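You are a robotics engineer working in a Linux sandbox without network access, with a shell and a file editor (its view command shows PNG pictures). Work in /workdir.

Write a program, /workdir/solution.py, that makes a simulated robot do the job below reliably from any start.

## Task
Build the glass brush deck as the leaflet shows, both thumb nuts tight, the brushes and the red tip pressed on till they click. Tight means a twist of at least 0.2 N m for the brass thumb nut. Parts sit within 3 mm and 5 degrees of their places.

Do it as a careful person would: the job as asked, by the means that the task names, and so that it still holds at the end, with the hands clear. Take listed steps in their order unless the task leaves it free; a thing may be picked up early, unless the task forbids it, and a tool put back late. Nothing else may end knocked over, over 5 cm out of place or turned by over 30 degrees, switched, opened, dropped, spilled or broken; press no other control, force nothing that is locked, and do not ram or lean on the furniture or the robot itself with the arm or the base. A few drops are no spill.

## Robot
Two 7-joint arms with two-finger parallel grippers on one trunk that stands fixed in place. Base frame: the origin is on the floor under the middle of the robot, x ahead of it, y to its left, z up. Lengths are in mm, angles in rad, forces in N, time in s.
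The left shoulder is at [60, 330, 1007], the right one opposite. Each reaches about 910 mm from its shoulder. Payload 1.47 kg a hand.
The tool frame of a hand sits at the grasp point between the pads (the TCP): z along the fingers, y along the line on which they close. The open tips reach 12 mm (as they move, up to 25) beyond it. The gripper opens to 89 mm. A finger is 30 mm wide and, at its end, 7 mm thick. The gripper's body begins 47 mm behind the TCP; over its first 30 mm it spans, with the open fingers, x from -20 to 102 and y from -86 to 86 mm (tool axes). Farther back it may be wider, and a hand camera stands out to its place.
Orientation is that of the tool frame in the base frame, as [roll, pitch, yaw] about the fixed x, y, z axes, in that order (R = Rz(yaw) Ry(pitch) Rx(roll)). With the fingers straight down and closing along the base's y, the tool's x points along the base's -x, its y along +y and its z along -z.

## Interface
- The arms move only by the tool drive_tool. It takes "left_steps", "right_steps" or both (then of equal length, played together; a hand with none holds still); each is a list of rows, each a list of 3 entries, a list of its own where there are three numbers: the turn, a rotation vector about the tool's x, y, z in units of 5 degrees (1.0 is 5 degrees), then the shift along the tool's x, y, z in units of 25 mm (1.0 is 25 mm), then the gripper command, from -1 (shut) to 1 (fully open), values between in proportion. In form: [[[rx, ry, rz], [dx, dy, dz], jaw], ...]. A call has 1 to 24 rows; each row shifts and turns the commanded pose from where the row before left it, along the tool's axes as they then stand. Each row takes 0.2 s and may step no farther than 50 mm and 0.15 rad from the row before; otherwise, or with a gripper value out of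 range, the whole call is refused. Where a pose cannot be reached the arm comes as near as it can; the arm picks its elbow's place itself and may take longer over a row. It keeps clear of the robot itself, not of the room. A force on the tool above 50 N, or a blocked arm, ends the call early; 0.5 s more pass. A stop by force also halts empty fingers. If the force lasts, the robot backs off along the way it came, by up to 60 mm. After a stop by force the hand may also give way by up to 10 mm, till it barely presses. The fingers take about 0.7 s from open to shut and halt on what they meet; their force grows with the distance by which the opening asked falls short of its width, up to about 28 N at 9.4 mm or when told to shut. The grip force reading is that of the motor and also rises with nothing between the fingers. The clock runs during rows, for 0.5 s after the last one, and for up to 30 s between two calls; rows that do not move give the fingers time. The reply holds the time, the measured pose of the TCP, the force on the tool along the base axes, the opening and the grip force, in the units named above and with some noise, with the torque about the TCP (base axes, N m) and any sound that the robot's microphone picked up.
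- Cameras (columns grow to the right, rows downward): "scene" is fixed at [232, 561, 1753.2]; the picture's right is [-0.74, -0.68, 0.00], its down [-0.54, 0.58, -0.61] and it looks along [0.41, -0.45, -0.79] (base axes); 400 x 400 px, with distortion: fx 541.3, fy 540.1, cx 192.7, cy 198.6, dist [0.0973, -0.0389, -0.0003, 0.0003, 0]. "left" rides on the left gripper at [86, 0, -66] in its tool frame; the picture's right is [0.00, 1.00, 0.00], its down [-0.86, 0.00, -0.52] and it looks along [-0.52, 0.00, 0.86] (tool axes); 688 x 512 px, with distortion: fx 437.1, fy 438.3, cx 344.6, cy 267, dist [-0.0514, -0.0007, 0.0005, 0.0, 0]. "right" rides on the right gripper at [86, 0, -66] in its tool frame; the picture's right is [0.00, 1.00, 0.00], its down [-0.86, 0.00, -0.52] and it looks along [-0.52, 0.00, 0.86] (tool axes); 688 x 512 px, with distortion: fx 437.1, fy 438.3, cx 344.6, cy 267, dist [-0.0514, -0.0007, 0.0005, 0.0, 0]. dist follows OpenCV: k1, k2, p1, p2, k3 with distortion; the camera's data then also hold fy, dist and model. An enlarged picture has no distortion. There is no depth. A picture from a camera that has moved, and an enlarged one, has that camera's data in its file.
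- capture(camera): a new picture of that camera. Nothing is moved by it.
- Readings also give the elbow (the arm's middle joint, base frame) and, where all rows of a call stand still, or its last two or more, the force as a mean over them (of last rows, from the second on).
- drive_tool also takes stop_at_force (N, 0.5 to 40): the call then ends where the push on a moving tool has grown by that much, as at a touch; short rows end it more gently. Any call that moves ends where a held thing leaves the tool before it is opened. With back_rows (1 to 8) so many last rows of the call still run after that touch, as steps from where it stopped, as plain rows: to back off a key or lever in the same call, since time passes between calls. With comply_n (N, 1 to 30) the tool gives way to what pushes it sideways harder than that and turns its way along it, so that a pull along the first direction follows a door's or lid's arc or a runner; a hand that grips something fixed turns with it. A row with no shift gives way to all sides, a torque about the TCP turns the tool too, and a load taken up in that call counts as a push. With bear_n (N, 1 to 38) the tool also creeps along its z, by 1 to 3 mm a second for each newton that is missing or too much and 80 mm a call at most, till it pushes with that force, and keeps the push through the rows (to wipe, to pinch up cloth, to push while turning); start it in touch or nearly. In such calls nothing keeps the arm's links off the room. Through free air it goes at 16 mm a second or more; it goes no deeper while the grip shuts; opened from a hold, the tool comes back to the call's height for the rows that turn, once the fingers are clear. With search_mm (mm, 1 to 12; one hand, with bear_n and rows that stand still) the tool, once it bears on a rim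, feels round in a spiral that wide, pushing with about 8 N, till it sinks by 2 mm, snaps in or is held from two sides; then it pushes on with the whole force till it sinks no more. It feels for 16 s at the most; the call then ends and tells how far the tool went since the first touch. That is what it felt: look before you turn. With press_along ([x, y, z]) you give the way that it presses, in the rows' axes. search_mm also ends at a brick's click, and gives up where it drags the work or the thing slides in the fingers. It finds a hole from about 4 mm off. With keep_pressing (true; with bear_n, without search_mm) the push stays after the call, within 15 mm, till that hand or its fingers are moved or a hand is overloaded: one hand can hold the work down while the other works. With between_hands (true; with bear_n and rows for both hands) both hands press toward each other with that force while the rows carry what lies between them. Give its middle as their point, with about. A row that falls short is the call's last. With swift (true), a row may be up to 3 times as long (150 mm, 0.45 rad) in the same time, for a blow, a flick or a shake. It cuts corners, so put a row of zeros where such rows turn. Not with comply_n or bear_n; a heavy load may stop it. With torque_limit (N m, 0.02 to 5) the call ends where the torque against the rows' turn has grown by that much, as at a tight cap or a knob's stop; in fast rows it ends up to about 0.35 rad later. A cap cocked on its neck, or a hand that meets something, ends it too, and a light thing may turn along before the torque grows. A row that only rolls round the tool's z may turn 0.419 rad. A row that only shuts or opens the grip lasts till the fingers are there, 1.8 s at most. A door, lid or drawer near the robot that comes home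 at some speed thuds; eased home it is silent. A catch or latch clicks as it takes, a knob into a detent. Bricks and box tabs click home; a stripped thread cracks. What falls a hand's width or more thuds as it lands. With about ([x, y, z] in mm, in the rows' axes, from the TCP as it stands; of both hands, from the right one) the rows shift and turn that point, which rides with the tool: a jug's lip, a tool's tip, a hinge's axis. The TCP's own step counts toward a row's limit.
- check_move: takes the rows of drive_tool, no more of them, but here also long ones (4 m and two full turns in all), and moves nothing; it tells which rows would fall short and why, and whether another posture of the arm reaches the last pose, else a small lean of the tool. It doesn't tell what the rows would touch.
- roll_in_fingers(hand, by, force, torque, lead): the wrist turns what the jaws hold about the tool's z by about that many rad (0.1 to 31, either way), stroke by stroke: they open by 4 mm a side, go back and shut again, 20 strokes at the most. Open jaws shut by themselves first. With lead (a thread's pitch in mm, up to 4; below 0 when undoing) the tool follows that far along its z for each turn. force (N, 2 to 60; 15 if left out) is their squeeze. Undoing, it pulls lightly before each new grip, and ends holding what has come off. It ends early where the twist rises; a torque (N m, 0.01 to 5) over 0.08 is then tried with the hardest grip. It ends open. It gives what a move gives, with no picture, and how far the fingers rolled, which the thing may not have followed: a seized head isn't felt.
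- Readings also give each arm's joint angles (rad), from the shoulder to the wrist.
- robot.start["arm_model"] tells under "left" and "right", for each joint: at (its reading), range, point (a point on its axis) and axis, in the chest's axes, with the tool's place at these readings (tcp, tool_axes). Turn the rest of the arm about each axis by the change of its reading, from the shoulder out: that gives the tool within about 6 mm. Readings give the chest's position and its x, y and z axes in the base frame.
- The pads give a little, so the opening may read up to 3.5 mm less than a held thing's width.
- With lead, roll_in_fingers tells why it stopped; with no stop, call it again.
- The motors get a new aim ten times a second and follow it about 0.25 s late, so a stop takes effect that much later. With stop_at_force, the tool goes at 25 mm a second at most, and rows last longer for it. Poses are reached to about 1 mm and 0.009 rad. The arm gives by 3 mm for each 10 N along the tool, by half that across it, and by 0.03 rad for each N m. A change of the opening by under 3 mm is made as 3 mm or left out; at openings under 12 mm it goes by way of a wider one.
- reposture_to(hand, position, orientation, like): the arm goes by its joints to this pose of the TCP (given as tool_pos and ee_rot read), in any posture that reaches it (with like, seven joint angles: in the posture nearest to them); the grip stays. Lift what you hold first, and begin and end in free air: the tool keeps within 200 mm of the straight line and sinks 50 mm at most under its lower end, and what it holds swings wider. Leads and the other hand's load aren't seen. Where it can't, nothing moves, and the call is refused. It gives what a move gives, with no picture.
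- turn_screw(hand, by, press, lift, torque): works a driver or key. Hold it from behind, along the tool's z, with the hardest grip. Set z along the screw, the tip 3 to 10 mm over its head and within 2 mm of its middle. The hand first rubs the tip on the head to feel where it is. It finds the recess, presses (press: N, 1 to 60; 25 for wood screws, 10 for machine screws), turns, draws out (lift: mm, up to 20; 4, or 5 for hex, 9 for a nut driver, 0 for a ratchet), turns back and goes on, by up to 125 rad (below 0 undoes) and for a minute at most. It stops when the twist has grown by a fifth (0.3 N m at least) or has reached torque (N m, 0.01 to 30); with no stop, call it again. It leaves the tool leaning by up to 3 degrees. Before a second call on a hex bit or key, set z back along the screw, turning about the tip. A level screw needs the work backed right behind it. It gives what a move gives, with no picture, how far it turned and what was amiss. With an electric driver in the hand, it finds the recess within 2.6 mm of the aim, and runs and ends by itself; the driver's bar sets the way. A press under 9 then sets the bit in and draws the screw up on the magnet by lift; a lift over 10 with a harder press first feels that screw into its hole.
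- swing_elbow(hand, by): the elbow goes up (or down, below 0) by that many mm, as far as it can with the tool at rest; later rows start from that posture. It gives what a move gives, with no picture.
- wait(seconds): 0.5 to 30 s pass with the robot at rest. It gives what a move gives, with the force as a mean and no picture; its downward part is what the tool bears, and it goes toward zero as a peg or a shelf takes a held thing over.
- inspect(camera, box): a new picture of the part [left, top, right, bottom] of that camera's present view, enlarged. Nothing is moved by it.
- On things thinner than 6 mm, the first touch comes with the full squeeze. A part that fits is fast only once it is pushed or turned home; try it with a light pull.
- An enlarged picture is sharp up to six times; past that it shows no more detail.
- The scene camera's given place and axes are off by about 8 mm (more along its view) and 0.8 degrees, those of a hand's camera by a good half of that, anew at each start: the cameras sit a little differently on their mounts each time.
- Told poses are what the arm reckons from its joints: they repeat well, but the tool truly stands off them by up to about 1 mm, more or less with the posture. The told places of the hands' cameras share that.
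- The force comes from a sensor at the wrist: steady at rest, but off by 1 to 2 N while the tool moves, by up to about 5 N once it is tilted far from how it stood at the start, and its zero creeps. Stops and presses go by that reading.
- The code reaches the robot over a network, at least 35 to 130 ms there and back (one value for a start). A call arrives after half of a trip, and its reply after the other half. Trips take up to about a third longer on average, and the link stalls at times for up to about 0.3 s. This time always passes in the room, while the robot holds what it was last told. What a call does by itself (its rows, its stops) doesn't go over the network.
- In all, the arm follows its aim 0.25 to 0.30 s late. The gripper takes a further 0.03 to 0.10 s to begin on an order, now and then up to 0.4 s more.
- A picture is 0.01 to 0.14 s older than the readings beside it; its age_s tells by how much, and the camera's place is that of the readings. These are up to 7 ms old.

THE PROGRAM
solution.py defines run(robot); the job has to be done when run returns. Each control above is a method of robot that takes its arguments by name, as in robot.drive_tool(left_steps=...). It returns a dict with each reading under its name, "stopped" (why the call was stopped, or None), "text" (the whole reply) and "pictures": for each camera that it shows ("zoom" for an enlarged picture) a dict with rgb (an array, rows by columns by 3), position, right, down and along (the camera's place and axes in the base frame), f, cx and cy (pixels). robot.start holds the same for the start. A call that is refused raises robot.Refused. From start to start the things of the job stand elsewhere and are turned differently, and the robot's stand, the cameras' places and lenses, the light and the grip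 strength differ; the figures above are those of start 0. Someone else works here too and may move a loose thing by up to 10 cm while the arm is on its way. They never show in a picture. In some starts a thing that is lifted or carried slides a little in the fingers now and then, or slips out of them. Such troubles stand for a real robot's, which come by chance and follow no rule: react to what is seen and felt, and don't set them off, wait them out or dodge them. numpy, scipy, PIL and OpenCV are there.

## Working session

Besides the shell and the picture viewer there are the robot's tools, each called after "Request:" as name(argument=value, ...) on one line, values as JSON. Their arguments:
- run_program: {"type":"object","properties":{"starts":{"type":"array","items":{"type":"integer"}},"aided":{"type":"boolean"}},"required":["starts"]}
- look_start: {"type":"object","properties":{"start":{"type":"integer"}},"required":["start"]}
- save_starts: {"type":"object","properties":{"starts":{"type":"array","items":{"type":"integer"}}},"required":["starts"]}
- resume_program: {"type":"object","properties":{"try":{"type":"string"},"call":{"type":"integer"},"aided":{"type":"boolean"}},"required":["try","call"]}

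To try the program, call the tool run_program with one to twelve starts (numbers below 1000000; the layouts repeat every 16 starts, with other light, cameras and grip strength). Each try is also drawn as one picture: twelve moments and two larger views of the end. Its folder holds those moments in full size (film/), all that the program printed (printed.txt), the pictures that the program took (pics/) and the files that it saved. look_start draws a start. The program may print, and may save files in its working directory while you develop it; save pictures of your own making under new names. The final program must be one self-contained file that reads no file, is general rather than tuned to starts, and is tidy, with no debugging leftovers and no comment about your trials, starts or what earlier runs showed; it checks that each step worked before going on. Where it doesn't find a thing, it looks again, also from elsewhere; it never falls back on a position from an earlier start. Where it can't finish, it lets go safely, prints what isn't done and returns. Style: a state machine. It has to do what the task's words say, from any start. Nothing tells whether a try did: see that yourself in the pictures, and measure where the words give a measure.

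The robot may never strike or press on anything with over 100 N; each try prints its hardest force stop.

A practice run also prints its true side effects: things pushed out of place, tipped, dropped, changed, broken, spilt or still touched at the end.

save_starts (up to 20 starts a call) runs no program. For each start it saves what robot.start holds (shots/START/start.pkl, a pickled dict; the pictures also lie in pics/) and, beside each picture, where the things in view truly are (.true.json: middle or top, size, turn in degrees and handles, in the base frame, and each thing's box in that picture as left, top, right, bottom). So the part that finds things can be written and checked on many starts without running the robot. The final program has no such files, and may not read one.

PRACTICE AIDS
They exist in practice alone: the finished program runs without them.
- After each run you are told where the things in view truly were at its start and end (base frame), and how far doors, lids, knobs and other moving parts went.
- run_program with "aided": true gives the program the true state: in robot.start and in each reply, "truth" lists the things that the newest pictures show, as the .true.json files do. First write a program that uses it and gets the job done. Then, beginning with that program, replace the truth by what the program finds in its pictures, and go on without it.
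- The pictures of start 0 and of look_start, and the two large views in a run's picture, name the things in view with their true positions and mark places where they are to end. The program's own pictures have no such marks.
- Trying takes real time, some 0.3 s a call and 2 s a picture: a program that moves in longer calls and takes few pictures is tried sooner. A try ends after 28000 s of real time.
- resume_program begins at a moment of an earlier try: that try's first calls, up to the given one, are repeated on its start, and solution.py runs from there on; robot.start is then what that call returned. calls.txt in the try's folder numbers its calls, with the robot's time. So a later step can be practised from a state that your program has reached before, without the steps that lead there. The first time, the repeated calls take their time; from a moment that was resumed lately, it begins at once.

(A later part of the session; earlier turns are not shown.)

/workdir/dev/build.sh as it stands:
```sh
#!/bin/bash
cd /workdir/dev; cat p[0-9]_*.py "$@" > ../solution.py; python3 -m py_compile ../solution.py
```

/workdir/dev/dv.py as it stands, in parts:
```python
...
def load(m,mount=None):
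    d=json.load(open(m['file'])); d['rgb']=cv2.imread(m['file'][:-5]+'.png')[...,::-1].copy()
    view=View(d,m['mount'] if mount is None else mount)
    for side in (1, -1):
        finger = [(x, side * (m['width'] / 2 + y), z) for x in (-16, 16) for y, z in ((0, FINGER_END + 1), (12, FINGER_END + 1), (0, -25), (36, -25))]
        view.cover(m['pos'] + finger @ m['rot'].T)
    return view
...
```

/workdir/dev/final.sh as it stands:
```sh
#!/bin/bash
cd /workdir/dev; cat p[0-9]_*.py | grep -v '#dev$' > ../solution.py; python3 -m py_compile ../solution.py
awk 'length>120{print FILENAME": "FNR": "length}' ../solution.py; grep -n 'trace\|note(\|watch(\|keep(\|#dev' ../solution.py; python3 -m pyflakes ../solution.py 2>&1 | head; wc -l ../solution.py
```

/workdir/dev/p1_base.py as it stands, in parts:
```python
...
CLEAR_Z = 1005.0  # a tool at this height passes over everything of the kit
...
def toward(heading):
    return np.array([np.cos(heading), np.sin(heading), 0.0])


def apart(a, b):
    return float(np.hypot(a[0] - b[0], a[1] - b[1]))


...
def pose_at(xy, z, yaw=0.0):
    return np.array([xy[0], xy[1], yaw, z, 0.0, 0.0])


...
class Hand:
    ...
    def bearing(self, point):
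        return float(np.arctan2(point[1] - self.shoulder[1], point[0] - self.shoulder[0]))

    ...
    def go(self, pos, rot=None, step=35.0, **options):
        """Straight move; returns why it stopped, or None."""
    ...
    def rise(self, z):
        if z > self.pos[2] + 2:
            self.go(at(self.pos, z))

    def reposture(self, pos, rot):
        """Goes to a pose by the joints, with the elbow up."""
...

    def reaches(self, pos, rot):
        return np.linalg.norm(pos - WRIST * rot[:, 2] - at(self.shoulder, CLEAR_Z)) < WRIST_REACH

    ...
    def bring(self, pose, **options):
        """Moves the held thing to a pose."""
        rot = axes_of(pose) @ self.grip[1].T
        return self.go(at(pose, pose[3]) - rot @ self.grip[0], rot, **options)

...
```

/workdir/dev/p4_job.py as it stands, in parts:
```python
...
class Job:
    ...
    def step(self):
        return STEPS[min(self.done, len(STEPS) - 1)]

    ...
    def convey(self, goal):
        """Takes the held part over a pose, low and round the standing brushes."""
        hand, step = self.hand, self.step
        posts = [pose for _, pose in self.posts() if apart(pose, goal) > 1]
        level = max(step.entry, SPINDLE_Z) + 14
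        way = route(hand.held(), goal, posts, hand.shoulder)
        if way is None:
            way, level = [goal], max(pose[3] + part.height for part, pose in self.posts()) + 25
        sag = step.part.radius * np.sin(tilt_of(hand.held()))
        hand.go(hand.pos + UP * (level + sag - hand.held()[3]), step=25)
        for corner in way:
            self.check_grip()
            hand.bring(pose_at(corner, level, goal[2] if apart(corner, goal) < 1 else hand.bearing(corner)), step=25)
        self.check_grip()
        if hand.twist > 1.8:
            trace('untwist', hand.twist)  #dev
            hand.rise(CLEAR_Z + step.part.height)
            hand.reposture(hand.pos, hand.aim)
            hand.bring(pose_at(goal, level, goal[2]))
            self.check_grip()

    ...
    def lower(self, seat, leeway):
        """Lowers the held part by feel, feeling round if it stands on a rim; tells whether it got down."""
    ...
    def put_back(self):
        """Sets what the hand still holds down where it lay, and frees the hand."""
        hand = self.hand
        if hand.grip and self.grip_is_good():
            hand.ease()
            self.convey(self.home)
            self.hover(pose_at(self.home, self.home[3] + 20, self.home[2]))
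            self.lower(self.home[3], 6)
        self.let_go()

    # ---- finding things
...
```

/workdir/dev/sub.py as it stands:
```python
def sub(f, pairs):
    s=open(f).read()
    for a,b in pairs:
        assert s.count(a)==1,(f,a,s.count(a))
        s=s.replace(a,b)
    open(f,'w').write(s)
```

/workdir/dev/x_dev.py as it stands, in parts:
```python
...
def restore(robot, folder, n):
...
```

```bash
cd /workdir/dev && grep '\[9' ../runs/072_start90/log.txt | grep -v '   form\|  spot\|\] case' | sed -E 's/ +/ /g; s/(black|blue|deck)\[[^]]*\] ?//g' | cut -c1-200; awk '$2==9' ../runs/072_start90/joints.txt | grep -v 'find\|click' | sed -n '8,48p'; grep -h untwist ../runs/07*/log.txt | head
```

```text
918 #379 [9find] rough [ 564.96 -297.2 0. 747.95 0. 0. ]
918 #379 [9find] picked 0.92 [ 565.11 -297.34 0. 749.95 0. 0. ]
922 #381 [9grasp] hover 0.00 [0. 0. 0. 0. 0. 0.]
922 #381 [9grasp] SETBACK it is no longer where it was seen
928 #385 [9recover] in place 0.00 [0. 0.] 0.00 [82.81 77.82 69.22]
929 #387 [9recover] in place 0.00 [0. 0.] 0.00 [98.65 96.24 87.33]
934 #391 [9recover] survey [ 557.6 -297.7] red[ 575. -348. 754.]
940 #397 [9find] rough [ 574.62 -350.47 0. 747.93 0. 0. ]
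940 #397 [9find] picked 0.94 [ 574.75 -350.51 0. 748.88 0. 0. ]
946 #401 [9grasp] hover 0.81 [-0.91 0.92 0. 0. 0. 0. ]
949 #404 [9grasp] in hand 0.94 [ 0.23 -0.4 0. 0. 0. 0. ] 28.10
958 #408 [9carry] untwist 2.27
959 #409 [9carry] SETBACK it found no way there; nothing moved
971 #417 [9recover] lower [ 575.82 -350.88 -0.24 747.83 0. -0. ] 748.00 [ 0.6 -1.2 4.1]
981 #424 [9recover] in place 0.00 [0. 0.] 0.00 [66.66 62.94 55.54]
987 #428 [9recover] in place 0.00 [0. 0.] 0.00 [90.65 87.25 80.75]
990 #432 [9recover] survey [714.9 -18.7]
1001 #436 [9find] survey [720 0]
1006 #438 [9find] survey [600 0]
1014 #442 [9find] survey [ 720 -120]
1020 #444 [9find] survey [ 600 -120]
1029 #448 [9find] survey [720 120]
1034 #450 [9find] survey [840 0]
1040 #452 [9find] survey [600 120]
1049 #456 [9find] survey [ 840 -120]
1056 #458 [9find] survey [ 720 -240] red[ 572. -353. 745.]
1067 #464 [9find] rough [ 575.05 -351.57 -0.09 748.5 -0.02 -0.04]
1067 #464 [9find] picked 0.94 [ 574.65 -351.37 0. 748.5 0. 0. ]
1074 #467 [9grasp] hover 0.78 [-0.38 0.66 0. 0. 0. 0. ]
1078 #470 [9grasp] in hand 0.94 [ 0.5 -0.72 0. 0. 0. 0. ] 27.00
1086 #475 [9carry] in hand 1.00 [-0.19 -0.22 0. 0. 0. 0. ] 27.00
1093 #481 [9insert] lower [723.46 -15.62 0.44 904.86 0. -0.01] 904 [ 0.6 -0.3 4.5]
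1096 #482 [9click] press 16 [722.94 -15.63 0.44 904.57 0.01 -0.03] [ 2.16 -0.35 13.22] 
1098 #483 [9click] press 24 [723.38 -15.62 0.44 903.15 0.02 -0.05] [ 4.58 0.15 21.27] snap
1101 #485 [9click] eased [722.86 -15.95 0.44 903.23 0. -0. ] [-1.04 -1.28 1.72]
398 9 grasp right 568 -350 806 -0.24 0.51 0.31 -0.46 2.52 0.22 -0.18 0.12
399 9 grasp right 567 -349 806 -0.24 0.52 0.31 -0.47 2.52 0.22 -0.18 0.12
400 9 grasp right 568 -349 806 -0.24 0.52 0.31 -0.47 2.52 0.22 -0.18 0.12
402 9 grasp right 567 -348 781 -0.24 0.40 0.39 -0.35 2.51 0.19 -0.26 0.15
403 9 grasp right 568 -348 781 -0.24 0.40 0.38 -0.35 2.51 0.19 -0.26 0.15
405 9 carry right 568 -348 962 -0.24 2.10 0.28 -2.10 2.43 0.28 0.33 0.04
406 9 carry right 554 -212 962 0.23 2.48 0.24 -2.22 2.43 0.48 0.34 -0.35
407 9 carry right 564 -173 962 0.30 2.40 0.16 -2.09 2.37 0.36 0.33 -0.27
408 9 carry right 715 -18 962 0.44 2.94 -0.73 -2.27 1.49 -0.83 0.69 0.47
409 9 carry right 715 -19 1028 0.44 2.93 -0.69 -2.19 1.38 -0.76 0.83 0.40
410 9 recover right 715 -18 962 0.44 2.94 -0.73 -2.27 1.49 -0.83 0.69 0.47
411 9 recover right 564 -172 962 0.30 1.51 -0.23 -1.22 2.36 -0.54 0.35 0.40
412 9 recover right 554 -212 962 0.23 1.32 -0.31 -1.10 2.41 -0.66 0.39 0.48
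413 9 recover right 567 -348 962 -0.24 1.00 -0.26 -1.02 2.39 -0.79 0.45 0.82
414 9 recover right 568 -347 802 -0.24 0.54 0.33 -0.55 2.52 -0.10 -0.20 0.41
415 9 recover right 567 -348 801 -0.24 0.54 0.33 -0.55 2.53 -0.11 -0.20 0.41
416 9 recover right 568 -348 801 -0.24 0.53 0.33 -0.55 2.52 -0.11 -0.20 0.41
417 9 recover right 568 -348 781 -0.24 0.48 0.40 -0.49 2.52 -0.11 -0.26 0.42
418 9 recover right 568 -348 783 -0.24 0.48 0.39 -0.50 2.52 -0.11 -0.25 0.42
419 9 recover right 568 -348 783 -0.24 0.48 0.39 -0.50 2.52 -0.11 -0.25 0.42
420 9 recover right 568 -348 842 -0.24 0.75 0.21 -0.76 2.53 -0.09 -0.07 0.37
421 9 recover right 568 -349 997 -0.24 1.11 -0.41 -1.06 2.32 -0.87 0.63 0.85
422 9 recover right 688 -32 996 0.44 2.79 -0.65 -2.11 1.60 -0.84 0.73 0.49
423 9 recover right 688 -33 996 0.44 2.78 -0.65 -2.11 1.60 -0.84 0.73 0.49
425 9 recover right 688 -33 1005 0.44 2.78 -0.64 -2.10 1.59 -0.83 0.75 0.48
426 9 recover right 651 -49 1006 0.44 0.39 0.26 0.06 1.83 -0.03 0.52 0.02
427 9 recover right 686 -33 1055 0.44 0.39 0.36 0.06 1.54 -0.03 0.70 0.02
429 9 recover right 688 -32 1007 0.44 0.39 0.39 0.06 1.63 -0.04 0.58 0.03
431 9 recover right 679 -36 997 0.44 0.39 0.37 0.06 1.70 -0.04 0.54 0.03
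465 9 grasp right 567 -352 806 -0.05 -0.05 0.27 0.02 2.54 0.04 -0.21 -0.03
466 9 grasp right 568 -351 807 -0.04 -0.04 0.27 0.01 2.53 0.04 -0.21 -0.03
468 9 grasp right 567 -351 781 -0.04 -0.05 0.36 0.02 2.52 0.04 -0.29 -0.03
469 9 grasp right 567 -351 781 -0.04 -0.05 0.36 0.02 2.52 0.04 -0.29 -0.03
471 9 carry right 567 -351 962 -0.04 -0.08 -0.15 0.04 2.45 0.01 0.29 -0.00
472 9 carry right 558 -295 962 0.06 -0.01 -0.18 0.08 2.48 0.04 0.29 -0.02
473 9 carry right 569 -170 962 0.30 0.11 -0.07 0.20 2.37 0.03 0.29 -0.02
474 9 carry right 714 -19 962 0.44 0.27 0.54 0.21 1.55 -0.20 0.52 0.13
476 9 insert right 715 -18 953 0.44 0.28 0.56 0.21 1.55 -0.21 0.50 0.13
477 9 insert right 715 -18 953 0.44 0.28 0.56 0.21 1.55 -0.21 0.50 0.13
478 9 insert right 714 -19 952 0.44 0.27 0.55 0.21 1.56 -0.21 0.49 0.13
479 9 insert right 715 -18 953 0.44 0.28 0.56 0.20 1.55 -0.21 0.50 0.14
958 #408 [9carry] untwist 2.27
```

```bash
cd /workdir/dev && python3 - <<'E'
from sub import sub
sub('p1_base.py',[('''    def reaches(self, pos, rot):
''','''    def untwist(self, level):
        """Brings the elbow up again, at this height and near the shoulder, and comes back to the same pose."""
        pos = self.pos
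        self.rise(level)
        high = self.pos
        near = high - toward(self.bearing(high)) * max(0.0, apart(high, self.shoulder) - 570)
        self.go(near)
        self.reposture(near, self.aim)
        self.go(high)
        self.go(pos, step=25)

    def reaches(self, pos, rot):
''')])
sub('p4_job.py',[("""            hand.rise(CLEAR_Z + step.part.height)
            hand.reposture(hand.pos, hand.aim)
            hand.bring(pose_at(goal, level, goal[2]))
""","""            hand.untwist(CLEAR_Z + step.part.height)
"""),
("""            self.lower(self.home[3], 6)
""","""            self.lower(self.home[3], 6)
            self.loose.append((self.part, self.home))
""")])
E
cat > x28.py <<'E'
def run(robot):
    job = restore(robot, '072_start90', 404)
    adv = job.advance
    job.advance = lambda: (adv(), setattr(job, 'done', 14), None)[2]
    job.run()
E
./build.sh x_dev.py x28.py; sed -n '400,407p' ../runs/072_start90/calls.txt | cut -c1-100; python3 -c "
import pickle; s=pickle.load(open('/workdir/runs/072_start90/snaps.pkl','rb')); print([(k,v['state']) for k,v in s.items() if 395<k<412])"
```

```text
400 945.8 s drive_tool
401 945.9 s capture
402 947.7 s drive_tool
403 949.1 s drive_tool
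404 949.2 s capture
405 951.6 s drive_tool
406 953.6 s drive_tool
407 954.8 s drive_tool
[(397, 'grasp'), (404, 'carry'), (409, 'recover')]
```

Request:
resume_program(try="072_start90", call=404)

```text
start 90: the program ran to its end; ended at 977 s after 17 calls; force stops 0; side effects: none; picture: runs/073_start90/film.png
truly, at the start (base frame, mm): brush deck case middle [725.0, -14.0, 774.0], turned -83.0 degrees; orange drive wheel middle [660.0, 295.0, 758.0], turned -93.0 degrees; white drive wheel middle [665.0, 384.0, 758.0], turned -93.0 degrees; white drive wheel middle [655.0, 206.0, 758.0], turned -93.0 degrees; white drive wheel middle [586.0, 344.0, 758.0], turned -93.0 degrees; white drive wheel middle [581.0, 255.0, 758.0], turned -93.0 degrees; deck plate middle [780.0, 288.0, 767.0], turned -93.0 degrees; tall black glass brush middle [724.0, -250.0, 814.0], turned -89.0 degrees; short blue glass brush middle [643.0, -208.0, 799.0], turned -89.0 degrees; short blue glass brush middle [644.0, -296.0, 799.0], turned -89.0 degrees; short blue glass brush middle [645.0, -384.0, 799.0], turned -89.0 degrees; short blue glass brush middle [725.0, -340.0, 799.0], turned -89.0 degrees; red brush tip middle [564.0, -297.0, 760.0], turned -89.0 degrees; brass thumb nut middle [563.0, -227.0, 756.0], turned -89.0 degrees; brass thumb nut middle [565.0, -367.0, 756.0], turned -89.0 degrees; brush board middle [699.0, -295.0, 753.0], turned -89.0 degrees
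truly, at the end (base frame, mm): brush deck case middle [722.0, -15.0, 774.0], turned -84.0 degrees; orange drive wheel middle [722.0, -15.0, 768.0], turned -119.0 degrees; white drive wheel middle [685.0, -62.0, 768.0], turned -136.0 degrees; white drive wheel middle [768.0, -53.0, 768.0], turned -124.0 degrees; deck plate middle [723.0, -15.0, 789.0], turned -84.0 degrees; tall black glass brush middle [722.0, -15.0, 849.0], turned -71.0 degrees; short blue glass brush middle [643.0, -208.0, 799.0], turned -89.0 degrees; short blue glass brush middle [644.0, -296.0, 799.0], turned -89.0 degrees; short blue glass brush middle [645.0, -384.0, 799.0], turned -89.0 degrees; short blue glass brush middle [725.0, -340.0, 799.0], turned -89.0 degrees; red brush tip middle [722.0, -15.0, 915.0], turned -37.0 degrees; brass thumb nut middle [730.0, -93.0, 789.0], turned -126.0 degrees; brass thumb nut middle [714.0, 62.0, 789.0], turned -86.0 degrees; drive wheel board middle [710.0, 292.0, 748.0], turned -93.0 degrees; brush deck leaflet middle [1006.0, 143.0, 873.0], turned -91.0 degrees; brush board middle [699.0, -295.0, 753.0], turned -89.0 degrees
```

```bash
cd /workdir/dev && sed -E 's/ +/ /g' ../runs/073_start90/log.txt | cut -c1-150; cat ../runs/073_start90/joints.txt | head -14; for f in ../runs/07[0-2]*/joints.txt; do awk -v f=$f '$3=="carry"||$3=="insert"{a=$11<0?-$11:$11; b=$13<0?-$13:$13; m=a>b?a:b; if(m>M){M=m; s=$2}} END{printf "%.1f/%d ", M, s}' $f; done
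```

```text
958 #408 [9carry] untwist 2.27
966 #414 [9carry] in hand 1.00 [-0.09 -0.17 0. 0. 0. 0. ] 28.10
966 #414 [9carry] case 0.66 [722.88 -15.83 0.1 0. 0. 0. ]
969 #416 [9insert] lower [723.24 -15.71 0.45 904.95 0. -0.01] 904 [ 1. -0.2 4.8]
972 #417 [9click] press 16 [723.09 -15.66 0.45 903.76 0.02 -0.03] [ 1.34 -0.09 13.23] snap
974 #419 [9click] eased [723.23 -15.81 0.45 903.9 0. 0. ] [-1.37 -1.13 1.63]
0 0 - left 520 330 1020 0.00 -0.01 -0.41 0.01 2.50 -0.00 0.50 0.00
0 0 - right 568 -348 781 -0.24 0.40 0.38 -0.35 2.51 0.19 -0.26 0.15
405 9 carry right 568 -348 962 -0.24 2.10 0.28 -2.10 2.43 0.28 0.33 0.04
406 9 carry right 553 -212 961 0.23 2.49 0.23 -2.24 2.44 0.48 0.34 -0.35
407 9 carry right 565 -173 962 0.30 2.42 0.16 -2.10 2.37 0.36 0.33 -0.27
408 9 carry right 716 -18 962 0.45 2.94 -0.73 -2.27 1.48 -0.83 0.69 0.47
409 9 carry right 715 -19 1027 0.44 2.93 -0.69 -2.19 1.38 -0.77 0.83 0.40
410 9 carry right 575 -86 1028 0.44 1.87 -0.21 -1.38 2.12 -0.40 0.55 0.28
411 9 carry right 575 -86 1028 0.44 0.52 -0.04 -0.07 2.13 0.00 0.50 -0.00
412 9 carry right 715 -19 1026 0.44 0.43 0.49 0.02 1.43 -0.01 0.67 0.00
413 9 carry right 716 -18 963 0.44 0.43 0.54 0.02 1.53 -0.01 0.52 0.01
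415 9 insert right 715 -19 952 0.44 0.43 0.55 0.02 1.55 -0.01 0.49 0.01
416 9 insert right 716 -18 938 0.44 0.43 0.56 0.02 1.57 -0.01 0.45 0.01
417 9 click right 715 -19 937 0.44 0.43 0.56 0.02 1.61 -0.01 0.40 0.01
0.8/2 0.5/5 1.0/6 1.1/1 0.9/4 0.2/5 0.5/5 0.2/5 0.8/7 0.5/5 0.5/5 0.5/5 0.6/5 0.8/1 0.4/5 0.8/0 0.3/5 0.5/5 0.2/11 0.0/0 0.6/5 0.2/5 0.4/5 0.2/5 0.5/5 0.6/5 0.5/5 0.5/5 0.4/5 0.6/5 0.2/5 0.8/6 0.5/5 0.3/5 2.3/9 0.2/11 
```

```bash
cd /workdir/dev && mkdir -p old/v9 && cp p[0-9]_*.py old/v9/ && ./final.sh; grep -n 'open(\|pickle\|import ' ../solution.py; tail -22 ../solution.py; md5sum ../solution.py
```

```text
python3.13: No module named pyflakes
1308 ../solution.py
2:from collections import namedtuple
4:import cv2
5:import numpy as np
6:from scipy.optimize import least_squares
7:from scipy.sparse.csgraph import shortest_path
8:from scipy.spatial.transform import Rotation
        self.part = self.step.part
        if not all(hand.mount.any() for hand in self.hands):
            return 'prepare'
        if self.seen_in_place() is None:
            self.seek_case()
            self.survey(lost_at)
            return 'find'
        if self.step.finish == 'click':
            self.source = self.over_target(self.step.seat + 2)
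            self.hand.opening = self.part.width + 18
            return 'grasp'
        return 'tighten' if self.part is NUT else 'advance'

    def finish(self):
        if self.done < len(STEPS):
            self.put_back()
        for hand in self.hands:
            self.park(hand)


def run(robot):
    Job(robot).run()
8fe93d75ff499c2f8f4b3329bb634366  ../solution.py
```

Request:
run_program(starts=[1000,1001,1002,1003,1004,1005,1006,1007,1008,1009,1010,1011])

```text
start 1000: the program ran to its end; ended at 1054 s after 511 calls; force stops 0; side effects: none; picture: runs/074_start1000/film.png
truly, at the start (base frame, mm): brush deck case middle [720.0, -17.0, 774.0], turned -82.0 degrees; orange drive wheel middle [657.0, 286.0, 758.0], turned -87.0 degrees; white drive wheel middle [652.0, 375.0, 758.0], turned -87.0 degrees; white drive wheel middle [663.0, 197.0, 758.0], turned -87.0 degrees; white drive wheel middle [578.0, 326.0, 758.0], turned -87.0 degrees; white drive wheel middle [583.0, 237.0, 758.0], turned -87.0 degrees; deck plate middle [777.0, 293.0, 767.0], turned -87.0 degrees; tall black glass brush middle [736.0, -256.0, 814.0], turned -94.0 degrees; short blue glass brush middle [658.0, -208.0, 799.0], turned -94.0 degrees; short blue glass brush middle [653.0, -296.0, 799.0], turned -94.0 degrees; short blue glass brush middle [647.0, -383.0, 799.0], turned -94.0 degrees; short blue glass brush middle [730.0, -345.0, 799.0], turned -94.0 degrees; red brush tip middle [573.0, -291.0, 760.0], turned -94.0 degrees; brass thumb nut middle [578.0, -221.0, 756.0], turned -94.0 degrees; brass thumb nut middle [569.0, -360.0, 756.0], turned -94.0 degrees; drive wheel board middle [707.0, 289.0, 748.0], turned -87.0 degrees
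truly, at the end (base frame, mm): brush deck case middle [719.0, -17.0, 774.0], turned -82.0 degrees; orange drive wheel middle [719.0, -17.0, 768.0], turned -109.0 degrees; white drive wheel middle [684.0, -65.0, 768.0], turned -100.0 degrees; white drive wheel middle [755.0, 30.0, 768.0], turned -92.0 degrees; white drive wheel middle [672.0, 19.0, 768.0], turned -102.0 degrees; deck plate middle [719.0, -17.0, 789.0], turned -82.0 degrees; tall black glass brush middle [719.0, -17.0, 849.0], turned -75.0 degrees; short blue glass brush middle [755.0, 31.0, 834.0], turned -78.0 degrees; short blue glass brush middle [672.0, 19.0, 834.0], turned -68.0 degrees; short blue glass brush middle [683.0, -64.0, 834.0], turned -65.0 degrees; short blue glass brush middle [766.0, -53.0, 834.0], turned -47.0 degrees; red brush tip middle [719.0, -17.0, 915.0], turned -79.0 degrees; brass thumb nut middle [730.0, -94.0, 789.0], turned -124.0 degrees; brass thumb nut middle [708.0, 60.0, 789.0], turned -92.0 degrees; brush board middle [708.0, -299.0, 753.0], turned -94.0 degrees; drive wheel board middle [707.0, 289.0, 748.0], turned -87.0 degrees
white wheel, grasp: it is no longer where it was seen

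start 1001: the program ran to its end; ended at 1037 s after 480 calls; force stops 0; side effects: none; picture: runs/074_start1001/film.png
truly, at the start (base frame, mm): brush deck case middle [712.0, -47.0, 774.0], turned -96.0 degrees; orange drive wheel middle [663.0, 293.0, 758.0], turned -92.0 degrees; white drive wheel middle [666.0, 382.0, 758.0], turned -92.0 degrees; white drive wheel middle [661.0, 204.0, 758.0], turned -92.0 degrees; white drive wheel middle [588.0, 340.0, 758.0], turned -92.0 degrees; white drive wheel middle [585.0, 251.0, 758.0], turned -92.0 degrees; deck plate middle [783.0, 289.0, 767.0], turned -92.0 degrees; tall black glass brush middle [729.0, -264.0, 814.0], turned -87.0 degrees; short blue glass brush middle [647.0, -225.0, 799.0], turned -87.0 degrees; short blue glass brush middle [651.0, -313.0, 799.0], turned -87.0 degrees; short blue glass brush middle [655.0, -401.0, 799.0], turned -87.0 degrees; short blue glass brush middle [733.0, -354.0, 799.0], turned -87.0 degrees; red brush tip middle [571.0, -317.0, 760.0], turned -87.0 degrees; brass thumb nut middle [568.0, -247.0, 756.0], turned -87.0 degrees; brass thumb nut middle [574.0, -386.0, 756.0], turned -87.0 degrees; drive wheel board middle [713.0, 291.0, 748.0], turned -92.0 degrees
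truly, at the end (base frame, mm): brush deck case middle [710.0, -48.0, 774.0], turned -97.0 degrees; orange drive wheel middle [709.0, -49.0, 768.0], turned -118.0 degrees; white drive wheel middle [756.0, -12.0, 768.0], turned -106.0 degrees; deck plate middle [710.0, -48.0, 789.0], turned -97.0 degrees; tall black glass brush middle [710.0, -48.0, 849.0], turned -70.0 degrees; short blue glass brush middle [756.0, -12.0, 834.0], turned -73.0 degrees; short blue glass brush middle [673.0, -1.0, 834.0], turned -58.0 degrees; short blue glass brush middle [663.0, -85.0, 834.0], turned -58.0 degrees; short blue glass brush middle [746.0, -95.0, 834.0], turned -54.0 degrees; red brush tip middle [710.0, -48.0, 915.0], turned -65.0 degrees; brass thumb nut middle [700.0, -126.0, 789.0], turned -110.0 degrees; brass thumb nut middle [719.0, 29.0, 789.0], turned -79.0 degrees; brush board middle [706.0, -311.0, 753.0], turned -87.0 degrees; drive wheel board middle [713.0, 291.0, 748.0], turned -92.0 degrees

start 1002: the program ran to its end; ended at 1020 s after 471 calls; force stops 0; side effects: none; picture: runs/074_start1002/film.png
truly, at the start (base frame, mm): brush deck case middle [725.0, -14.0, 774.0], turned -83.0 degrees; orange drive wheel middle [660.0, 295.0, 758.0], turned -93.0 degrees; white drive wheel middle [665.0, 384.0, 758.0], turned -93.0 degrees; white drive wheel middle [655.0, 206.0, 758.0], turned -93.0 degrees; white drive wheel middle [586.0, 344.0, 758.0], turned -93.0 degrees; white drive wheel middle [581.0, 255.0, 758.0], turned -93.0 degrees; deck plate middle [780.0, 288.0, 767.0], turned -93.0 degrees; tall black glass brush middle [724.0, -250.0, 814.0], turned -89.0 degrees; short blue glass brush middle [643.0,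 -208.0, 799.0], turned -89.0 degrees; short blue glass brush middle [644.0, -296.0, 799.0], turned -89.0 degrees; short blue glass brush middle [645.0, -384.0, 799.0], turned -89.0 degrees; short blue glass brush middle [725.0, -340.0, 799.0], turned -89.0 degrees; red brush tip middle [564.0, -297.0, 760.0], turned -89.0 degrees; brass thumb nut middle [563.0, -227.0, 756.0], turned -89.0 degrees; brass thumb nut middle [565.0, -367.0, 756.0], turned -89.0 degrees; drive wheel board middle [710.0, 292.0, 748.0], turned -93.0 degrees
truly, at the end (base frame, mm): brush deck case middle [724.0, -14.0, 774.0], turned -83.0 degrees; orange drive wheel middle [724.0, -13.0, 768.0], turned -119.0 degrees; white drive wheel middle [688.0, -60.0, 768.0], turned -130.0 degrees; white drive wheel middle [761.0, 33.0, 768.0], turned -104.0 degrees; white drive wheel middle [678.0, 23.0, 768.0], turned -112.0 degrees; deck plate middle [724.0, -13.0, 789.0], turned -83.0 degrees; tall black glass brush middle [724.0, -14.0, 849.0], turned -71.0 degrees; short blue glass brush middle [761.0, 33.0, 834.0], turned -74.0 degrees; short blue glass brush middle [677.0, 23.0, 834.0], turned -63.0 degrees; short blue glass brush middle [688.0, -61.0, 834.0], turned -61.0 degrees; short blue glass brush middle [771.0, -50.0, 834.0], turned -37.0 degrees; red brush tip middle [724.0, -14.0, 915.0], turned -68.0 degrees; brass thumb nut middle [734.0, -91.0, 789.0], turned -115.0 degrees; brass thumb nut middle [714.0, 64.0, 789.0], turned -88.0 degrees; brush board middle [699.0, -295.0, 753.0], turned -89.0 degrees; drive wheel board middle [710.0, 292.0, 748.0], turned -93.0 degrees

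start 1003: the program ran to its end; ended at 1100 s after 493 calls; force stops 0; side effects: none; picture: runs/074_start1003/film.png
truly, at the start (base frame, mm): brush deck case middle [686.0, -16.0, 774.0], turned -122.0 degrees; orange drive wheel middle [660.0, 293.0, 758.0], turned -88.0 degrees; white drive wheel middle [656.0, 382.0, 758.0], turned -88.0 degrees; white drive wheel middle [664.0, 204.0, 758.0], turned -88.0 degrees; white drive wheel middle [581.0, 334.0, 758.0], turned -88.0 degrees; white drive wheel middle [585.0, 245.0, 758.0], turned -88.0 degrees; deck plate middle [780.0, 298.0, 767.0], turned -88.0 degrees; tall black glass brush middle [723.0, -271.0, 814.0], turned -91.0 degrees; short blue glass brush middle [644.0, -227.0, 799.0], turned -91.0 degrees; short blue glass brush middle [643.0, -315.0, 799.0], turned -91.0 degrees; short blue glass brush middle [641.0, -403.0, 799.0], turned -91.0 degrees; short blue glass brush middle [722.0, -361.0, 799.0], turned -91.0 degrees; red brush tip middle [563.0, -313.0, 760.0], turned -91.0 degrees; brass thumb nut middle [564.0, -243.0, 756.0], turned -91.0 degrees; brass thumb nut middle [562.0, -383.0, 756.0], turned -91.0 degrees; drive wheel board middle [710.0, 295.0, 748.0], turned -88.0 degrees
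truly, at the end (base frame, mm): brush deck case middle [685.0, -16.0, 774.0], turned -122.0 degrees; orange drive wheel middle [686.0, -16.0, 768.0], turned -113.0 degrees; white drive wheel middle [627.0, -30.0, 768.0], turned -125.0 degrees; white drive wheel middle [743.0, -3.0, 768.0], turned -101.0 degrees; white drive wheel middle [672.0, 41.0, 768.0], turned -80.0 degrees; deck plate middle [685.0, -16.0, 789.0], turned -122.0 degrees; tall black glass brush middle [685.0, -16.0, 849.0], turned -70.0 degrees; short blue glass brush middle [743.0, -3.0, 834.0], turned -76.0 degrees; short blue glass brush middle [672.0, 42.0, 834.0], turned -73.0 degrees; short blue glass brush middle [627.0, -29.0, 834.0], turned -55.0 degrees; short blue glass brush middle [698.0, -74.0, 834.0], turned -66.0 degrees; red brush tip middle [685.0, -16.0, 915.0], turned -67.0 degrees; brass thumb nut middle [643.0, -82.0, 789.0], turned -117.0 degrees; brass thumb nut middle [727.0, 50.0, 789.0], turned -82.0 degrees; brush board middle [698.0, -316.0, 753.0], turned -91.0 degrees; drive wheel board middle [710.0, 295.0, 748.0], turned -88.0 degrees
white wheel, grasp: it is no longer where it was seen

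start 1004: the program ran to its end; ended at 1135 s after 526 calls; force stops 0; side effects: none; picture: runs/074_start1004/film.png
truly, at the start (base frame, mm): brush deck case middle [691.0, -36.0, 774.0], turned -85.0 degrees; orange drive wheel middle [658.0, 283.0, 758.0], turned -90.0 degrees; white drive wheel middle [659.0, 372.0, 758.0], turned -90.0 degrees; white drive wheel middle [657.0, 194.0, 758.0], turned -90.0 degrees; white drive wheel middle [581.0, 328.0, 758.0], turned -90.0 degrees; white drive wheel middle [580.0, 239.0, 758.0], turned -90.0 degrees; deck plate middle [778.0, 282.0, 767.0], turned -90.0 degrees; tall black glass brush middle [734.0, -276.0, 814.0], turned -90.0 degrees; short blue glass brush middle [654.0, -233.0, 799.0], turned -90.0 degrees; short blue glass brush middle [654.0, -321.0, 799.0], turned -90.0 degrees; short blue glass brush middle [653.0, -409.0, 799.0], turned -90.0 degrees; short blue glass brush middle [734.0, -366.0, 799.0], turned -90.0 degrees; red brush tip middle [574.0, -321.0, 760.0], turned -90.0 degrees; brass thumb nut middle [574.0, -251.0, 756.0], turned -90.0 degrees; brass thumb nut middle [574.0, -391.0, 756.0], turned -90.0 degrees; brush board middle [709.0, -321.0, 753.0], turned -90.0 degrees
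truly, at the end (base frame, mm): brush deck case middle [690.0, -36.0, 774.0], turned -85.0 degrees; white drive wheel middle [652.0, -82.0, 768.0], turned -129.0 degrees; white drive wheel middle [736.0, -75.0, 768.0], turned -121.0 degrees; deck plate middle [691.0, -35.0, 789.0], turned -86.0 degrees; tall black glass brush middle [690.0, -36.0, 849.0], turned -175.0 degrees; short blue glass brush middle [729.0, 9.0, 834.0], turned -74.0 degrees; short blue glass brush middle [645.0, 2.0, 834.0], turned -66.0 degrees; short blue glass brush middle [652.0, -81.0, 834.0], turned -59.0 degrees; short blue glass brush middle [735.0, -75.0, 834.0], turned -45.0 degrees; red brush tip middle [690.0, -36.0, 915.0], turned -67.0 degrees; brass thumb nut middle [696.0, -114.0, 789.0], turned -109.0 degrees; brass thumb nut middle [684.0, 42.0, 789.0], turned -80.0 degrees; brush board middle [709.0, -321.0, 753.0], turned -90.0 degrees; drive wheel board middle [708.0, 282.0, 748.0], turned -90.0 degrees
tall black brush, carry: it is not in the jaws as it should be

start 1005: the program ran to its end; ended at 1052 s after 480 calls; force stops 0; side effects: none; picture: runs/074_start1005/film.png
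truly, at the start (base frame, mm): brush deck case middle [706.0, -7.0, 774.0], turned -73.0 degrees; orange drive wheel middle [675.0, 292.0, 758.0], turned -93.0 degrees; white drive wheel middle [680.0, 381.0, 758.0], turned -93.0 degrees; white drive wheel middle [670.0, 203.0, 758.0], turned -93.0 degrees; white drive wheel middle [601.0, 341.0, 758.0], turned -93.0 degrees; white drive wheel middle [596.0, 252.0, 758.0], turned -93.0 degrees; deck plate middle [795.0, 285.0, 767.0], turned -93.0 degrees; tall black glass brush middle [734.0, -271.0, 814.0], turned -90.0 degrees; short blue glass brush middle [654.0, -228.0, 799.0], turned -90.0 degrees; short blue glass brush middle [654.0, -316.0, 799.0], turned -90.0 degrees; short blue glass brush middle [655.0, -404.0, 799.0], turned -90.0 degrees; short blue glass brush middle [734.0, -361.0, 799.0], turned -90.0 degrees; red brush tip middle [574.0, -317.0, 760.0], turned -90.0 degrees; brass thumb nut middle [574.0, -247.0, 756.0], turned -90.0 degrees; brass thumb nut middle [575.0, -387.0, 756.0], turned -90.0 degrees
truly, at the end (base frame, mm): brush deck case middle [705.0, -7.0, 774.0], turned -73.0 degrees; orange drive wheel middle [706.0, -7.0, 768.0], turned -117.0 degrees; white drive wheel middle [678.0, -60.0, 768.0], turned -132.0 degrees; white drive wheel middle [733.0, 45.0, 768.0], turned -104.0 degrees; white drive wheel middle [758.0, -35.0, 768.0], turned -123.0 degrees; white drive wheel middle [653.0, 21.0, 768.0], turned -112.0 degrees; deck plate middle [705.0, -7.0, 789.0], turned -73.0 degrees; tall black glass brush middle [705.0, -7.0, 849.0], turned -68.0 degrees; short blue glass brush middle [733.0, 45.0, 834.0], turned -71.0 degrees; short blue glass brush middle [653.0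, 21.0, 834.0], turned -61.0 degrees; short blue glass brush middle [678.0, -60.0, 834.0], turned -59.0 degrees; short blue glass brush middle [758.0, -35.0, 834.0], turned -78.0 degrees; red brush tip middle [705.0, -7.0, 915.0], turned -65.0 degrees; brass thumb nut middle [728.0, -82.0, 789.0], turned -111.0 degrees; brass thumb nut middle [682.0, 67.0, 789.0], turned -85.0 degrees; brush board middle [709.0, -316.0, 753.0], turned -90.0 degrees

start 1006: the program ran to its end; ended at 1041 s after 470 calls; force stops 0; side effects: none; picture: runs/074_start1006/film.png
truly, at the start (base frame, mm): brush deck case middle [722.0, -20.0, 774.0], turned -106.0 degrees; orange drive wheel middle [660.0, 295.0, 758.0], turned -91.0 degrees; white drive wheel middle [662.0, 384.0, 758.0], turned -91.0 degrees; white drive wheel middle [659.0, 206.0, 758.0], turned -91.0 degrees; white drive wheel middle [584.0, 340.0, 758.0], turned -91.0 degrees; white drive wheel middle [583.0, 251.0, 758.0], turned -91.0 degrees; deck plate middle [780.0, 293.0, 767.0], turned -91.0 degrees; tall black glass brush middle [728.0, -261.0, 814.0], turned -89.0 degrees; short blue glass brush middle [647.0, -219.0, 799.0], turned -89.0 degrees; short blue glass brush middle [649.0, -307.0, 799.0], turned -89.0 degrees; short blue glass brush middle [650.0, -395.0, 799.0], turned -89.0 degrees; short blue glass brush middle [729.0, -351.0, 799.0], turned -89.0 degrees; red brush tip middle [569.0, -308.0, 760.0], turned -89.0 degrees; brass thumb nut middle [568.0, -238.0, 756.0], turned -89.0 degrees; brass thumb nut middle [570.0, -378.0, 756.0], turned -89.0 degrees
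truly, at the end (base frame, mm): brush deck case middle [721.0, -19.0, 774.0], turned -106.0 degrees; orange drive wheel middle [721.0, -20.0, 768.0], turned -115.0 degrees; white drive wheel middle [670.0, -48.0, 768.0], turned -128.0 degrees; white drive wheel middle [774.0, 9.0, 768.0], turned -102.0 degrees; white drive wheel middle [750.0, -71.0, 768.0], turned -122.0 degrees; deck plate middle [722.0, -20.0, 789.0], turned -106.0 degrees; tall black glass brush middle [721.0, -19.0, 849.0], turned -70.0 degrees; short blue glass brush middle [773.0, 9.0, 834.0], turned -75.0 degrees; short blue glass brush middle [692.0, 33.0, 834.0], turned -62.0 degrees; short blue glass brush middle [669.0, -48.0, 834.0], turned -57.0 degrees; short blue glass brush middle [750.0, -71.0, 834.0], turned -66.0 degrees; brass thumb nut middle [699.0, -94.0, 789.0], turned -113.0 degrees; brass thumb nut middle [743.0, 56.0, 789.0], turned -81.0 degrees; brush board middle [704.0, -306.0, 753.0], turned -89.0 degrees; drive wheel board middle [710.0, 294.0, 748.0], turned -91.0 degrees

start 1007: the program ran to its end; ended at 1018 s after 466 calls; force stops 0; side effects: none; picture: runs/074_start1007/film.png
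truly, at the start (base frame, mm): brush deck case middle [681.0, -27.0, 774.0], turned -97.0 degrees; orange drive wheel middle [674.0, 294.0, 758.0], turned -94.0 degrees; white drive wheel middle [680.0, 383.0, 758.0], turned -94.0 degrees; white drive wheel middle [668.0, 206.0, 758.0], turned -94.0 degrees; white drive wheel middle [600.0, 344.0, 758.0], turned -94.0 degrees; white drive wheel middle [594.0, 255.0, 758.0], turned -94.0 degrees; deck plate middle [793.0, 286.0, 767.0], turned -94.0 degrees; tall black glass brush middle [727.0, -250.0, 814.0], turned -91.0 degrees; short blue glass brush middle [648.0, -206.0, 799.0], turned -91.0 degrees; short blue glass brush middle [646.0, -294.0, 799.0], turned -91.0 degrees; short blue glass brush middle [645.0, -382.0, 799.0], turned -91.0 degrees; short blue glass brush middle [725.0, -340.0, 799.0], turned -91.0 degrees; red brush tip middle [566.0, -292.0, 760.0], turned -91.0 degrees; brass thumb nut middle [567.0, -222.0, 756.0], turned -91.0 degrees; brass thumb nut middle [565.0, -362.0, 756.0], turned -91.0 degrees; drive wheel board middle [723.0, 291.0, 748.0], turned -94.0 degrees
truly, at the end (base frame, mm): brush deck case middle [680.0, -27.0, 774.0], turned -97.0 degrees; orange drive wheel middle [680.0, -27.0, 768.0], turned -121.0 degrees; white drive wheel middle [727.0, 9.0, 768.0], turned -106.0 degrees; deck plate middle [679.0, -27.0, 789.0], turned -97.0 degrees; tall black glass brush middle [680.0, -27.0, 849.0], turned -72.0 degrees; short blue glass brush middle [727.0, 9.0, 834.0], turned -76.0 degrees; short blue glass brush middle [643.0, 20.0, 834.0], turned -64.0 degrees; short blue glass brush middle [633.0, -64.0, 834.0], turned -61.0 degrees; short blue glass brush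 middle [716.0, -74.0, 834.0], turned -59.0 degrees; red brush tip middle [680.0, -27.0, 915.0], turned -70.0 degrees; brass thumb nut middle [670.0, -105.0, 789.0], turned -109.0 degrees; brass thumb nut middle [689.0, 50.0, 789.0], turned -80.0 degrees; brush board middle [701.0, -295.0, 753.0], turned -91.0 degrees; drive wheel board middle [723.0, 291.0, 748.0], turned -94.0 degrees

start 1008: the program ran to its end; ended at 1080 s after 490 calls; force stops 0; side effects: none; picture: runs/074_start1008/film.png
truly, at the start (base frame, mm): brush deck case middle [731.0, -24.0, 774.0], turned -105.0 degrees; orange drive wheel middle [659.0, 280.0, 758.0], turned -94.0 degrees; white drive wheel middle [666.0, 369.0, 758.0], turned -94.0 degrees; white drive wheel middle [653.0, 191.0, 758.0], turned -94.0 degrees; white drive wheel middle [586.0, 330.0, 758.0], turned -94.0 degrees; white drive wheel middle [579.0, 242.0, 758.0], turned -94.0 degrees; deck plate middle [779.0, 271.0, 767.0], turned -94.0 degrees; tall black glass brush middle [732.0, -250.0, 814.0], turned -90.0 degrees; short blue glass brush middle [652.0, -208.0, 799.0], turned -90.0 degrees; short blue glass brush middle [653.0, -296.0, 799.0], turned -90.0 degrees; short blue glass brush middle [653.0, -384.0, 799.0], turned -90.0 degrees; short blue glass brush middle [733.0, -340.0, 799.0], turned -90.0 degrees; red brush tip middle [573.0, -296.0, 760.0], turned -90.0 degrees; brass thumb nut middle [572.0, -226.0, 756.0], turned -90.0 degrees; brass thumb nut middle [573.0, -366.0, 756.0], turned -90.0 degrees; drive wheel board middle [709.0, 276.0, 748.0], turned -94.0 degrees
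truly, at the end (base frame, mm): brush deck case middle [731.0, -24.0, 774.0], turned -105.0 degrees; orange drive wheel middle [731.0, -24.0, 768.0], turned -119.0 degrees; white drive wheel middle [782.0, 6.0, 768.0], turned -105.0 degrees; white drive wheel middle [761.0, -75.0, 768.0], turned -96.0 degrees; deck plate middle [731.0, -24.0, 789.0], turned -105.0 degrees; tall black glass brush middle [731.0, -24.0, 849.0], turned -72.0 degrees; short blue glass brush middle [782.0, 6.0, 834.0], turned -77.0 degrees; short blue glass brush middle [701.0, 27.0, 834.0], turned -64.0 degrees; short blue glass brush middle [679.0, -54.0, 834.0], turned -60.0 degrees; short blue glass brush middle [761.0, -75.0, 834.0], turned -66.0 degrees; red brush tip middle [731.0, -24.0, 915.0], turned -70.0 degrees; brass thumb nut middle [711.0, -100.0, 789.0], turned -123.0 degrees; brass thumb nut middle [751.0, 51.0, 789.0], turned -84.0 degrees; brush board middle [708.0, -296.0, 753.0], turned -90.0 degrees; drive wheel board middle [709.0, 276.0, 748.0], turned -94.0 degrees
truly, parts that move: brown carton left bottom flap turns from 90 (shut) to 0 (open) degrees: 0 at the start, 0 to 0 on the way, 0 at the end; brown carton front bottom flap turns from 90 (shut) to 0 (open) degrees: 0 at the start, 0 to 0 on the way, 0 at the end
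white wheel, grasp: it is no longer where it was seen

start 1009: the program ran to its end; ended at 1025 s after 470 calls; force stops 0; side effects: none; picture: runs/074_start1009/film.png
truly, at the start (base frame, mm): brush deck case middle [685.0, 16.0, 774.0], turned -73.0 degrees; orange drive wheel middle [675.0, 290.0, 758.0], turned -91.0 degrees; white drive wheel middle [677.0, 379.0, 758.0], turned -91.0 degrees; white drive wheel middle [673.0, 201.0, 758.0], turned -91.0 degrees; white drive wheel middle [599.0, 336.0, 758.0], turned -91.0 degrees; white drive wheel middle [597.0, 247.0, 758.0], turned -91.0 degrees; deck plate middle [795.0, 287.0, 767.0], turned -91.0 degrees; tall black glass brush middle [738.0, -266.0, 814.0], turned -95.0 degrees; short blue glass brush middle [662.0, -216.0, 799.0], turned -95.0 degrees; short blue glass brush middle [655.0, -304.0, 799.0], turned -95.0 degrees; short blue glass brush middle [647.0, -391.0, 799.0], turned -95.0 degrees; short blue glass brush middle [731.0, -355.0, 799.0], turned -95.0 degrees; red brush tip middle [575.0, -297.0, 760.0], turned -95.0 degrees; brass thumb nut middle [581.0, -227.0, 756.0], turned -95.0 degrees; brass thumb nut middle [569.0, -367.0, 756.0], turned -95.0 degrees; brush board middle [710.0, -308.0, 753.0], turned -95.0 degrees
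truly, at the end (base frame, mm): brush deck case middle [684.0, 16.0, 774.0], turned -74.0 degrees; orange drive wheel middle [685.0, 16.0, 768.0], turned -114.0 degrees; white drive wheel middle [656.0, -36.0, 768.0], turned -127.0 degrees; white drive wheel middle [713.0, 68.0, 768.0], turned -101.0 degrees; white drive wheel middle [737.0, -12.0, 768.0], turned -119.0 degrees; white drive wheel middle [632.0, 44.0, 768.0], turned -109.0 degrees; deck plate middle [685.0, 16.0, 789.0], turned -73.0 degrees; tall black glass brush middle [684.0, 16.0, 849.0], turned -72.0 degrees; short blue glass brush middle [713.0, 68.0, 834.0], turned -74.0 degrees; short blue glass brush middle [632.0, 44.0, 834.0], turned -65.0 degrees; short blue glass brush middle [656.0, -36.0, 834.0], turned -63.0 degrees; short blue glass brush middle [737.0, -12.0, 834.0], turned -39.0 degrees; red brush tip middle [684.0, 16.0, 915.0], turned -71.0 degrees; brass thumb nut middle [706.0, -59.0, 789.0], turned -114.0 degrees; brass thumb nut middle [662.0, 91.0, 789.0], turned -86.0 degrees; brush board middle [709.0, -308.0, 753.0], turned -95.0 degrees

start 1010: the program ran to its end; ended at 1047 s after 479 calls; force stops 0; side effects: none; picture: runs/074_start1010/film.png
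truly, at the start (base frame, mm): brush deck case middle [700.0, 24.0, 774.0], turned -88.0 degrees; orange drive wheel middle [664.0, 289.0, 758.0], turned -87.0 degrees; white drive wheel middle [659.0, 378.0, 758.0], turned -87.0 degrees; white drive wheel middle [668.0, 200.0, 758.0], turned -87.0 degrees; white drive wheel middle [585.0, 330.0, 758.0], turned -87.0 degrees; white drive wheel middle [589.0, 241.0, 758.0], turned -87.0 degrees; deck plate middle [783.0, 295.0, 767.0], turned -87.0 degrees; tall black glass brush middle [731.0, -267.0, 814.0], turned -88.0 degrees; short blue glass brush middle [649.0, -227.0, 799.0], turned -88.0 degrees; short blue glass brush middle [653.0, -315.0, 799.0], turned -88.0 degrees; short blue glass brush middle [656.0, -403.0, 799.0], turned -88.0 degrees; short blue glass brush middle [734.0, -357.0, 799.0], turned -88.0 degrees; red brush tip middle [573.0, -318.0, 760.0], turned -88.0 degrees; brass thumb nut middle [570.0, -248.0, 756.0], turned -88.0 degrees; brass thumb nut middle [576.0, -388.0, 756.0], turned -88.0 degrees; drive wheel board middle [714.0, 292.0, 748.0], turned -87.0 degrees
truly, at the end (base frame, mm): brush deck case middle [699.0, 24.0, 774.0], turned -88.0 degrees; orange drive wheel middle [699.0, 24.0, 768.0], turned -109.0 degrees; white drive wheel middle [659.0, -20.0, 768.0], turned -122.0 degrees; white drive wheel middle [739.0, 67.0, 768.0], turned -96.0 degrees; white drive wheel middle [655.0, 63.0, 768.0], turned -101.0 degrees; deck plate middle [700.0, 23.0, 789.0], turned -88.0 degrees; tall black glass brush middle [699.0, 24.0, 849.0], turned -64.0 degrees; short blue glass brush middle [739.0, 67.0, 834.0], turned -69.0 degrees; short blue glass brush middle [655.0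, 64.0, 834.0], turned -56.0 degrees; short blue glass brush middle [659.0, -20.0, 834.0], turned -52.0 degrees; short blue glass brush middle [743.0, -17.0, 834.0], turned -45.0 degrees; red brush tip middle [699.0, 24.0, 915.0], turned -60.0 degrees; brass thumb nut middle [702.0, -54.0, 789.0], turned -104.0 degrees; brass thumb nut middle [695.0, 101.0, 789.0], turned -75.0 degrees; brush board middle [708.0, -313.0, 753.0], turned -88.0 degrees; drive wheel board middle [714.0, 292.0, 748.0], turned -87.0 degrees

start 1011: the program ran to its end; ended at 1241 s after 573 calls; force stops 0; side effects: none; picture: runs/074_start1011/film.png
truly, at the start (base frame, mm): brush deck case middle [693.0, -35.0, 774.0], turned -81.0 degrees; orange drive wheel middle [663.0, 280.0, 758.0], turned -96.0 degrees; white drive wheel middle [672.0, 369.0, 758.0], turned -96.0 degrees; white drive wheel middle [654.0, 192.0, 758.0], turned -96.0 degrees; white drive wheel middle [591.0, 333.0, 758.0], turned -96.0 degrees; white drive wheel middle [582.0, 244.0, 758.0], turned -96.0 degrees; deck plate middle [782.0, 268.0, 767.0], turned -96.0 degrees; tall black glass brush middle [735.0, -263.0, 814.0], turned -95.0 degrees; short blue glass brush middle [658.0, -213.0, 799.0], turned -95.0 degrees; short blue glass brush middle [651.0, -301.0, 799.0], turned -95.0 degrees; short blue glass brush middle [644.0, -389.0, 799.0], turned -95.0 degrees; short blue glass brush middle [727.0, -352.0, 799.0], turned -95.0 degrees; red brush tip middle [572.0, -295.0, 760.0], turned -95.0 degrees; brass thumb nut middle [577.0, -225.0, 756.0], turned -95.0 degrees; brass thumb nut middle [566.0, -364.0, 756.0], turned -95.0 degrees; brush board middle [706.0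, -305.0, 753.0], turned -95.0 degrees
truly, at the end (base frame, mm): brush deck case middle [692.0, -35.0, 774.0], turned -82.0 degrees; white drive wheel middle [657.0, -83.0, 768.0], turned -135.0 degrees; deck plate middle [693.0, -34.0, 789.0], turned -82.0 degrees; tall black glass brush middle [692.0, -35.0, 849.0], turned -76.0 degrees; short blue glass brush middle [657.0, -83.0, 834.0], turned -102.0 degrees; short blue glass brush middle [728.0, 13.0, 834.0], turned -146.0 degrees; short blue glass brush middle [740.0, -70.0, 834.0], turned -43.0 degrees; short blue glass brush middle [644.0, 0.0, 834.0], turned -63.0 degrees; red brush tip middle [692.0, -35.0, 915.0], turned -97.0 degrees; brass thumb nut middle [704.0, -112.0, 789.0], turned 165.0 degrees; brass thumb nut middle [681.0, 42.0, 789.0], turned -94.0 degrees; brush board middle [706.0, -305.0, 753.0], turned -95.0 degrees; drive wheel board middle [713.0, 275.0, 748.0], turned -96.0 degrees
thumb nut, grasp: the arm was stopped on its way
```

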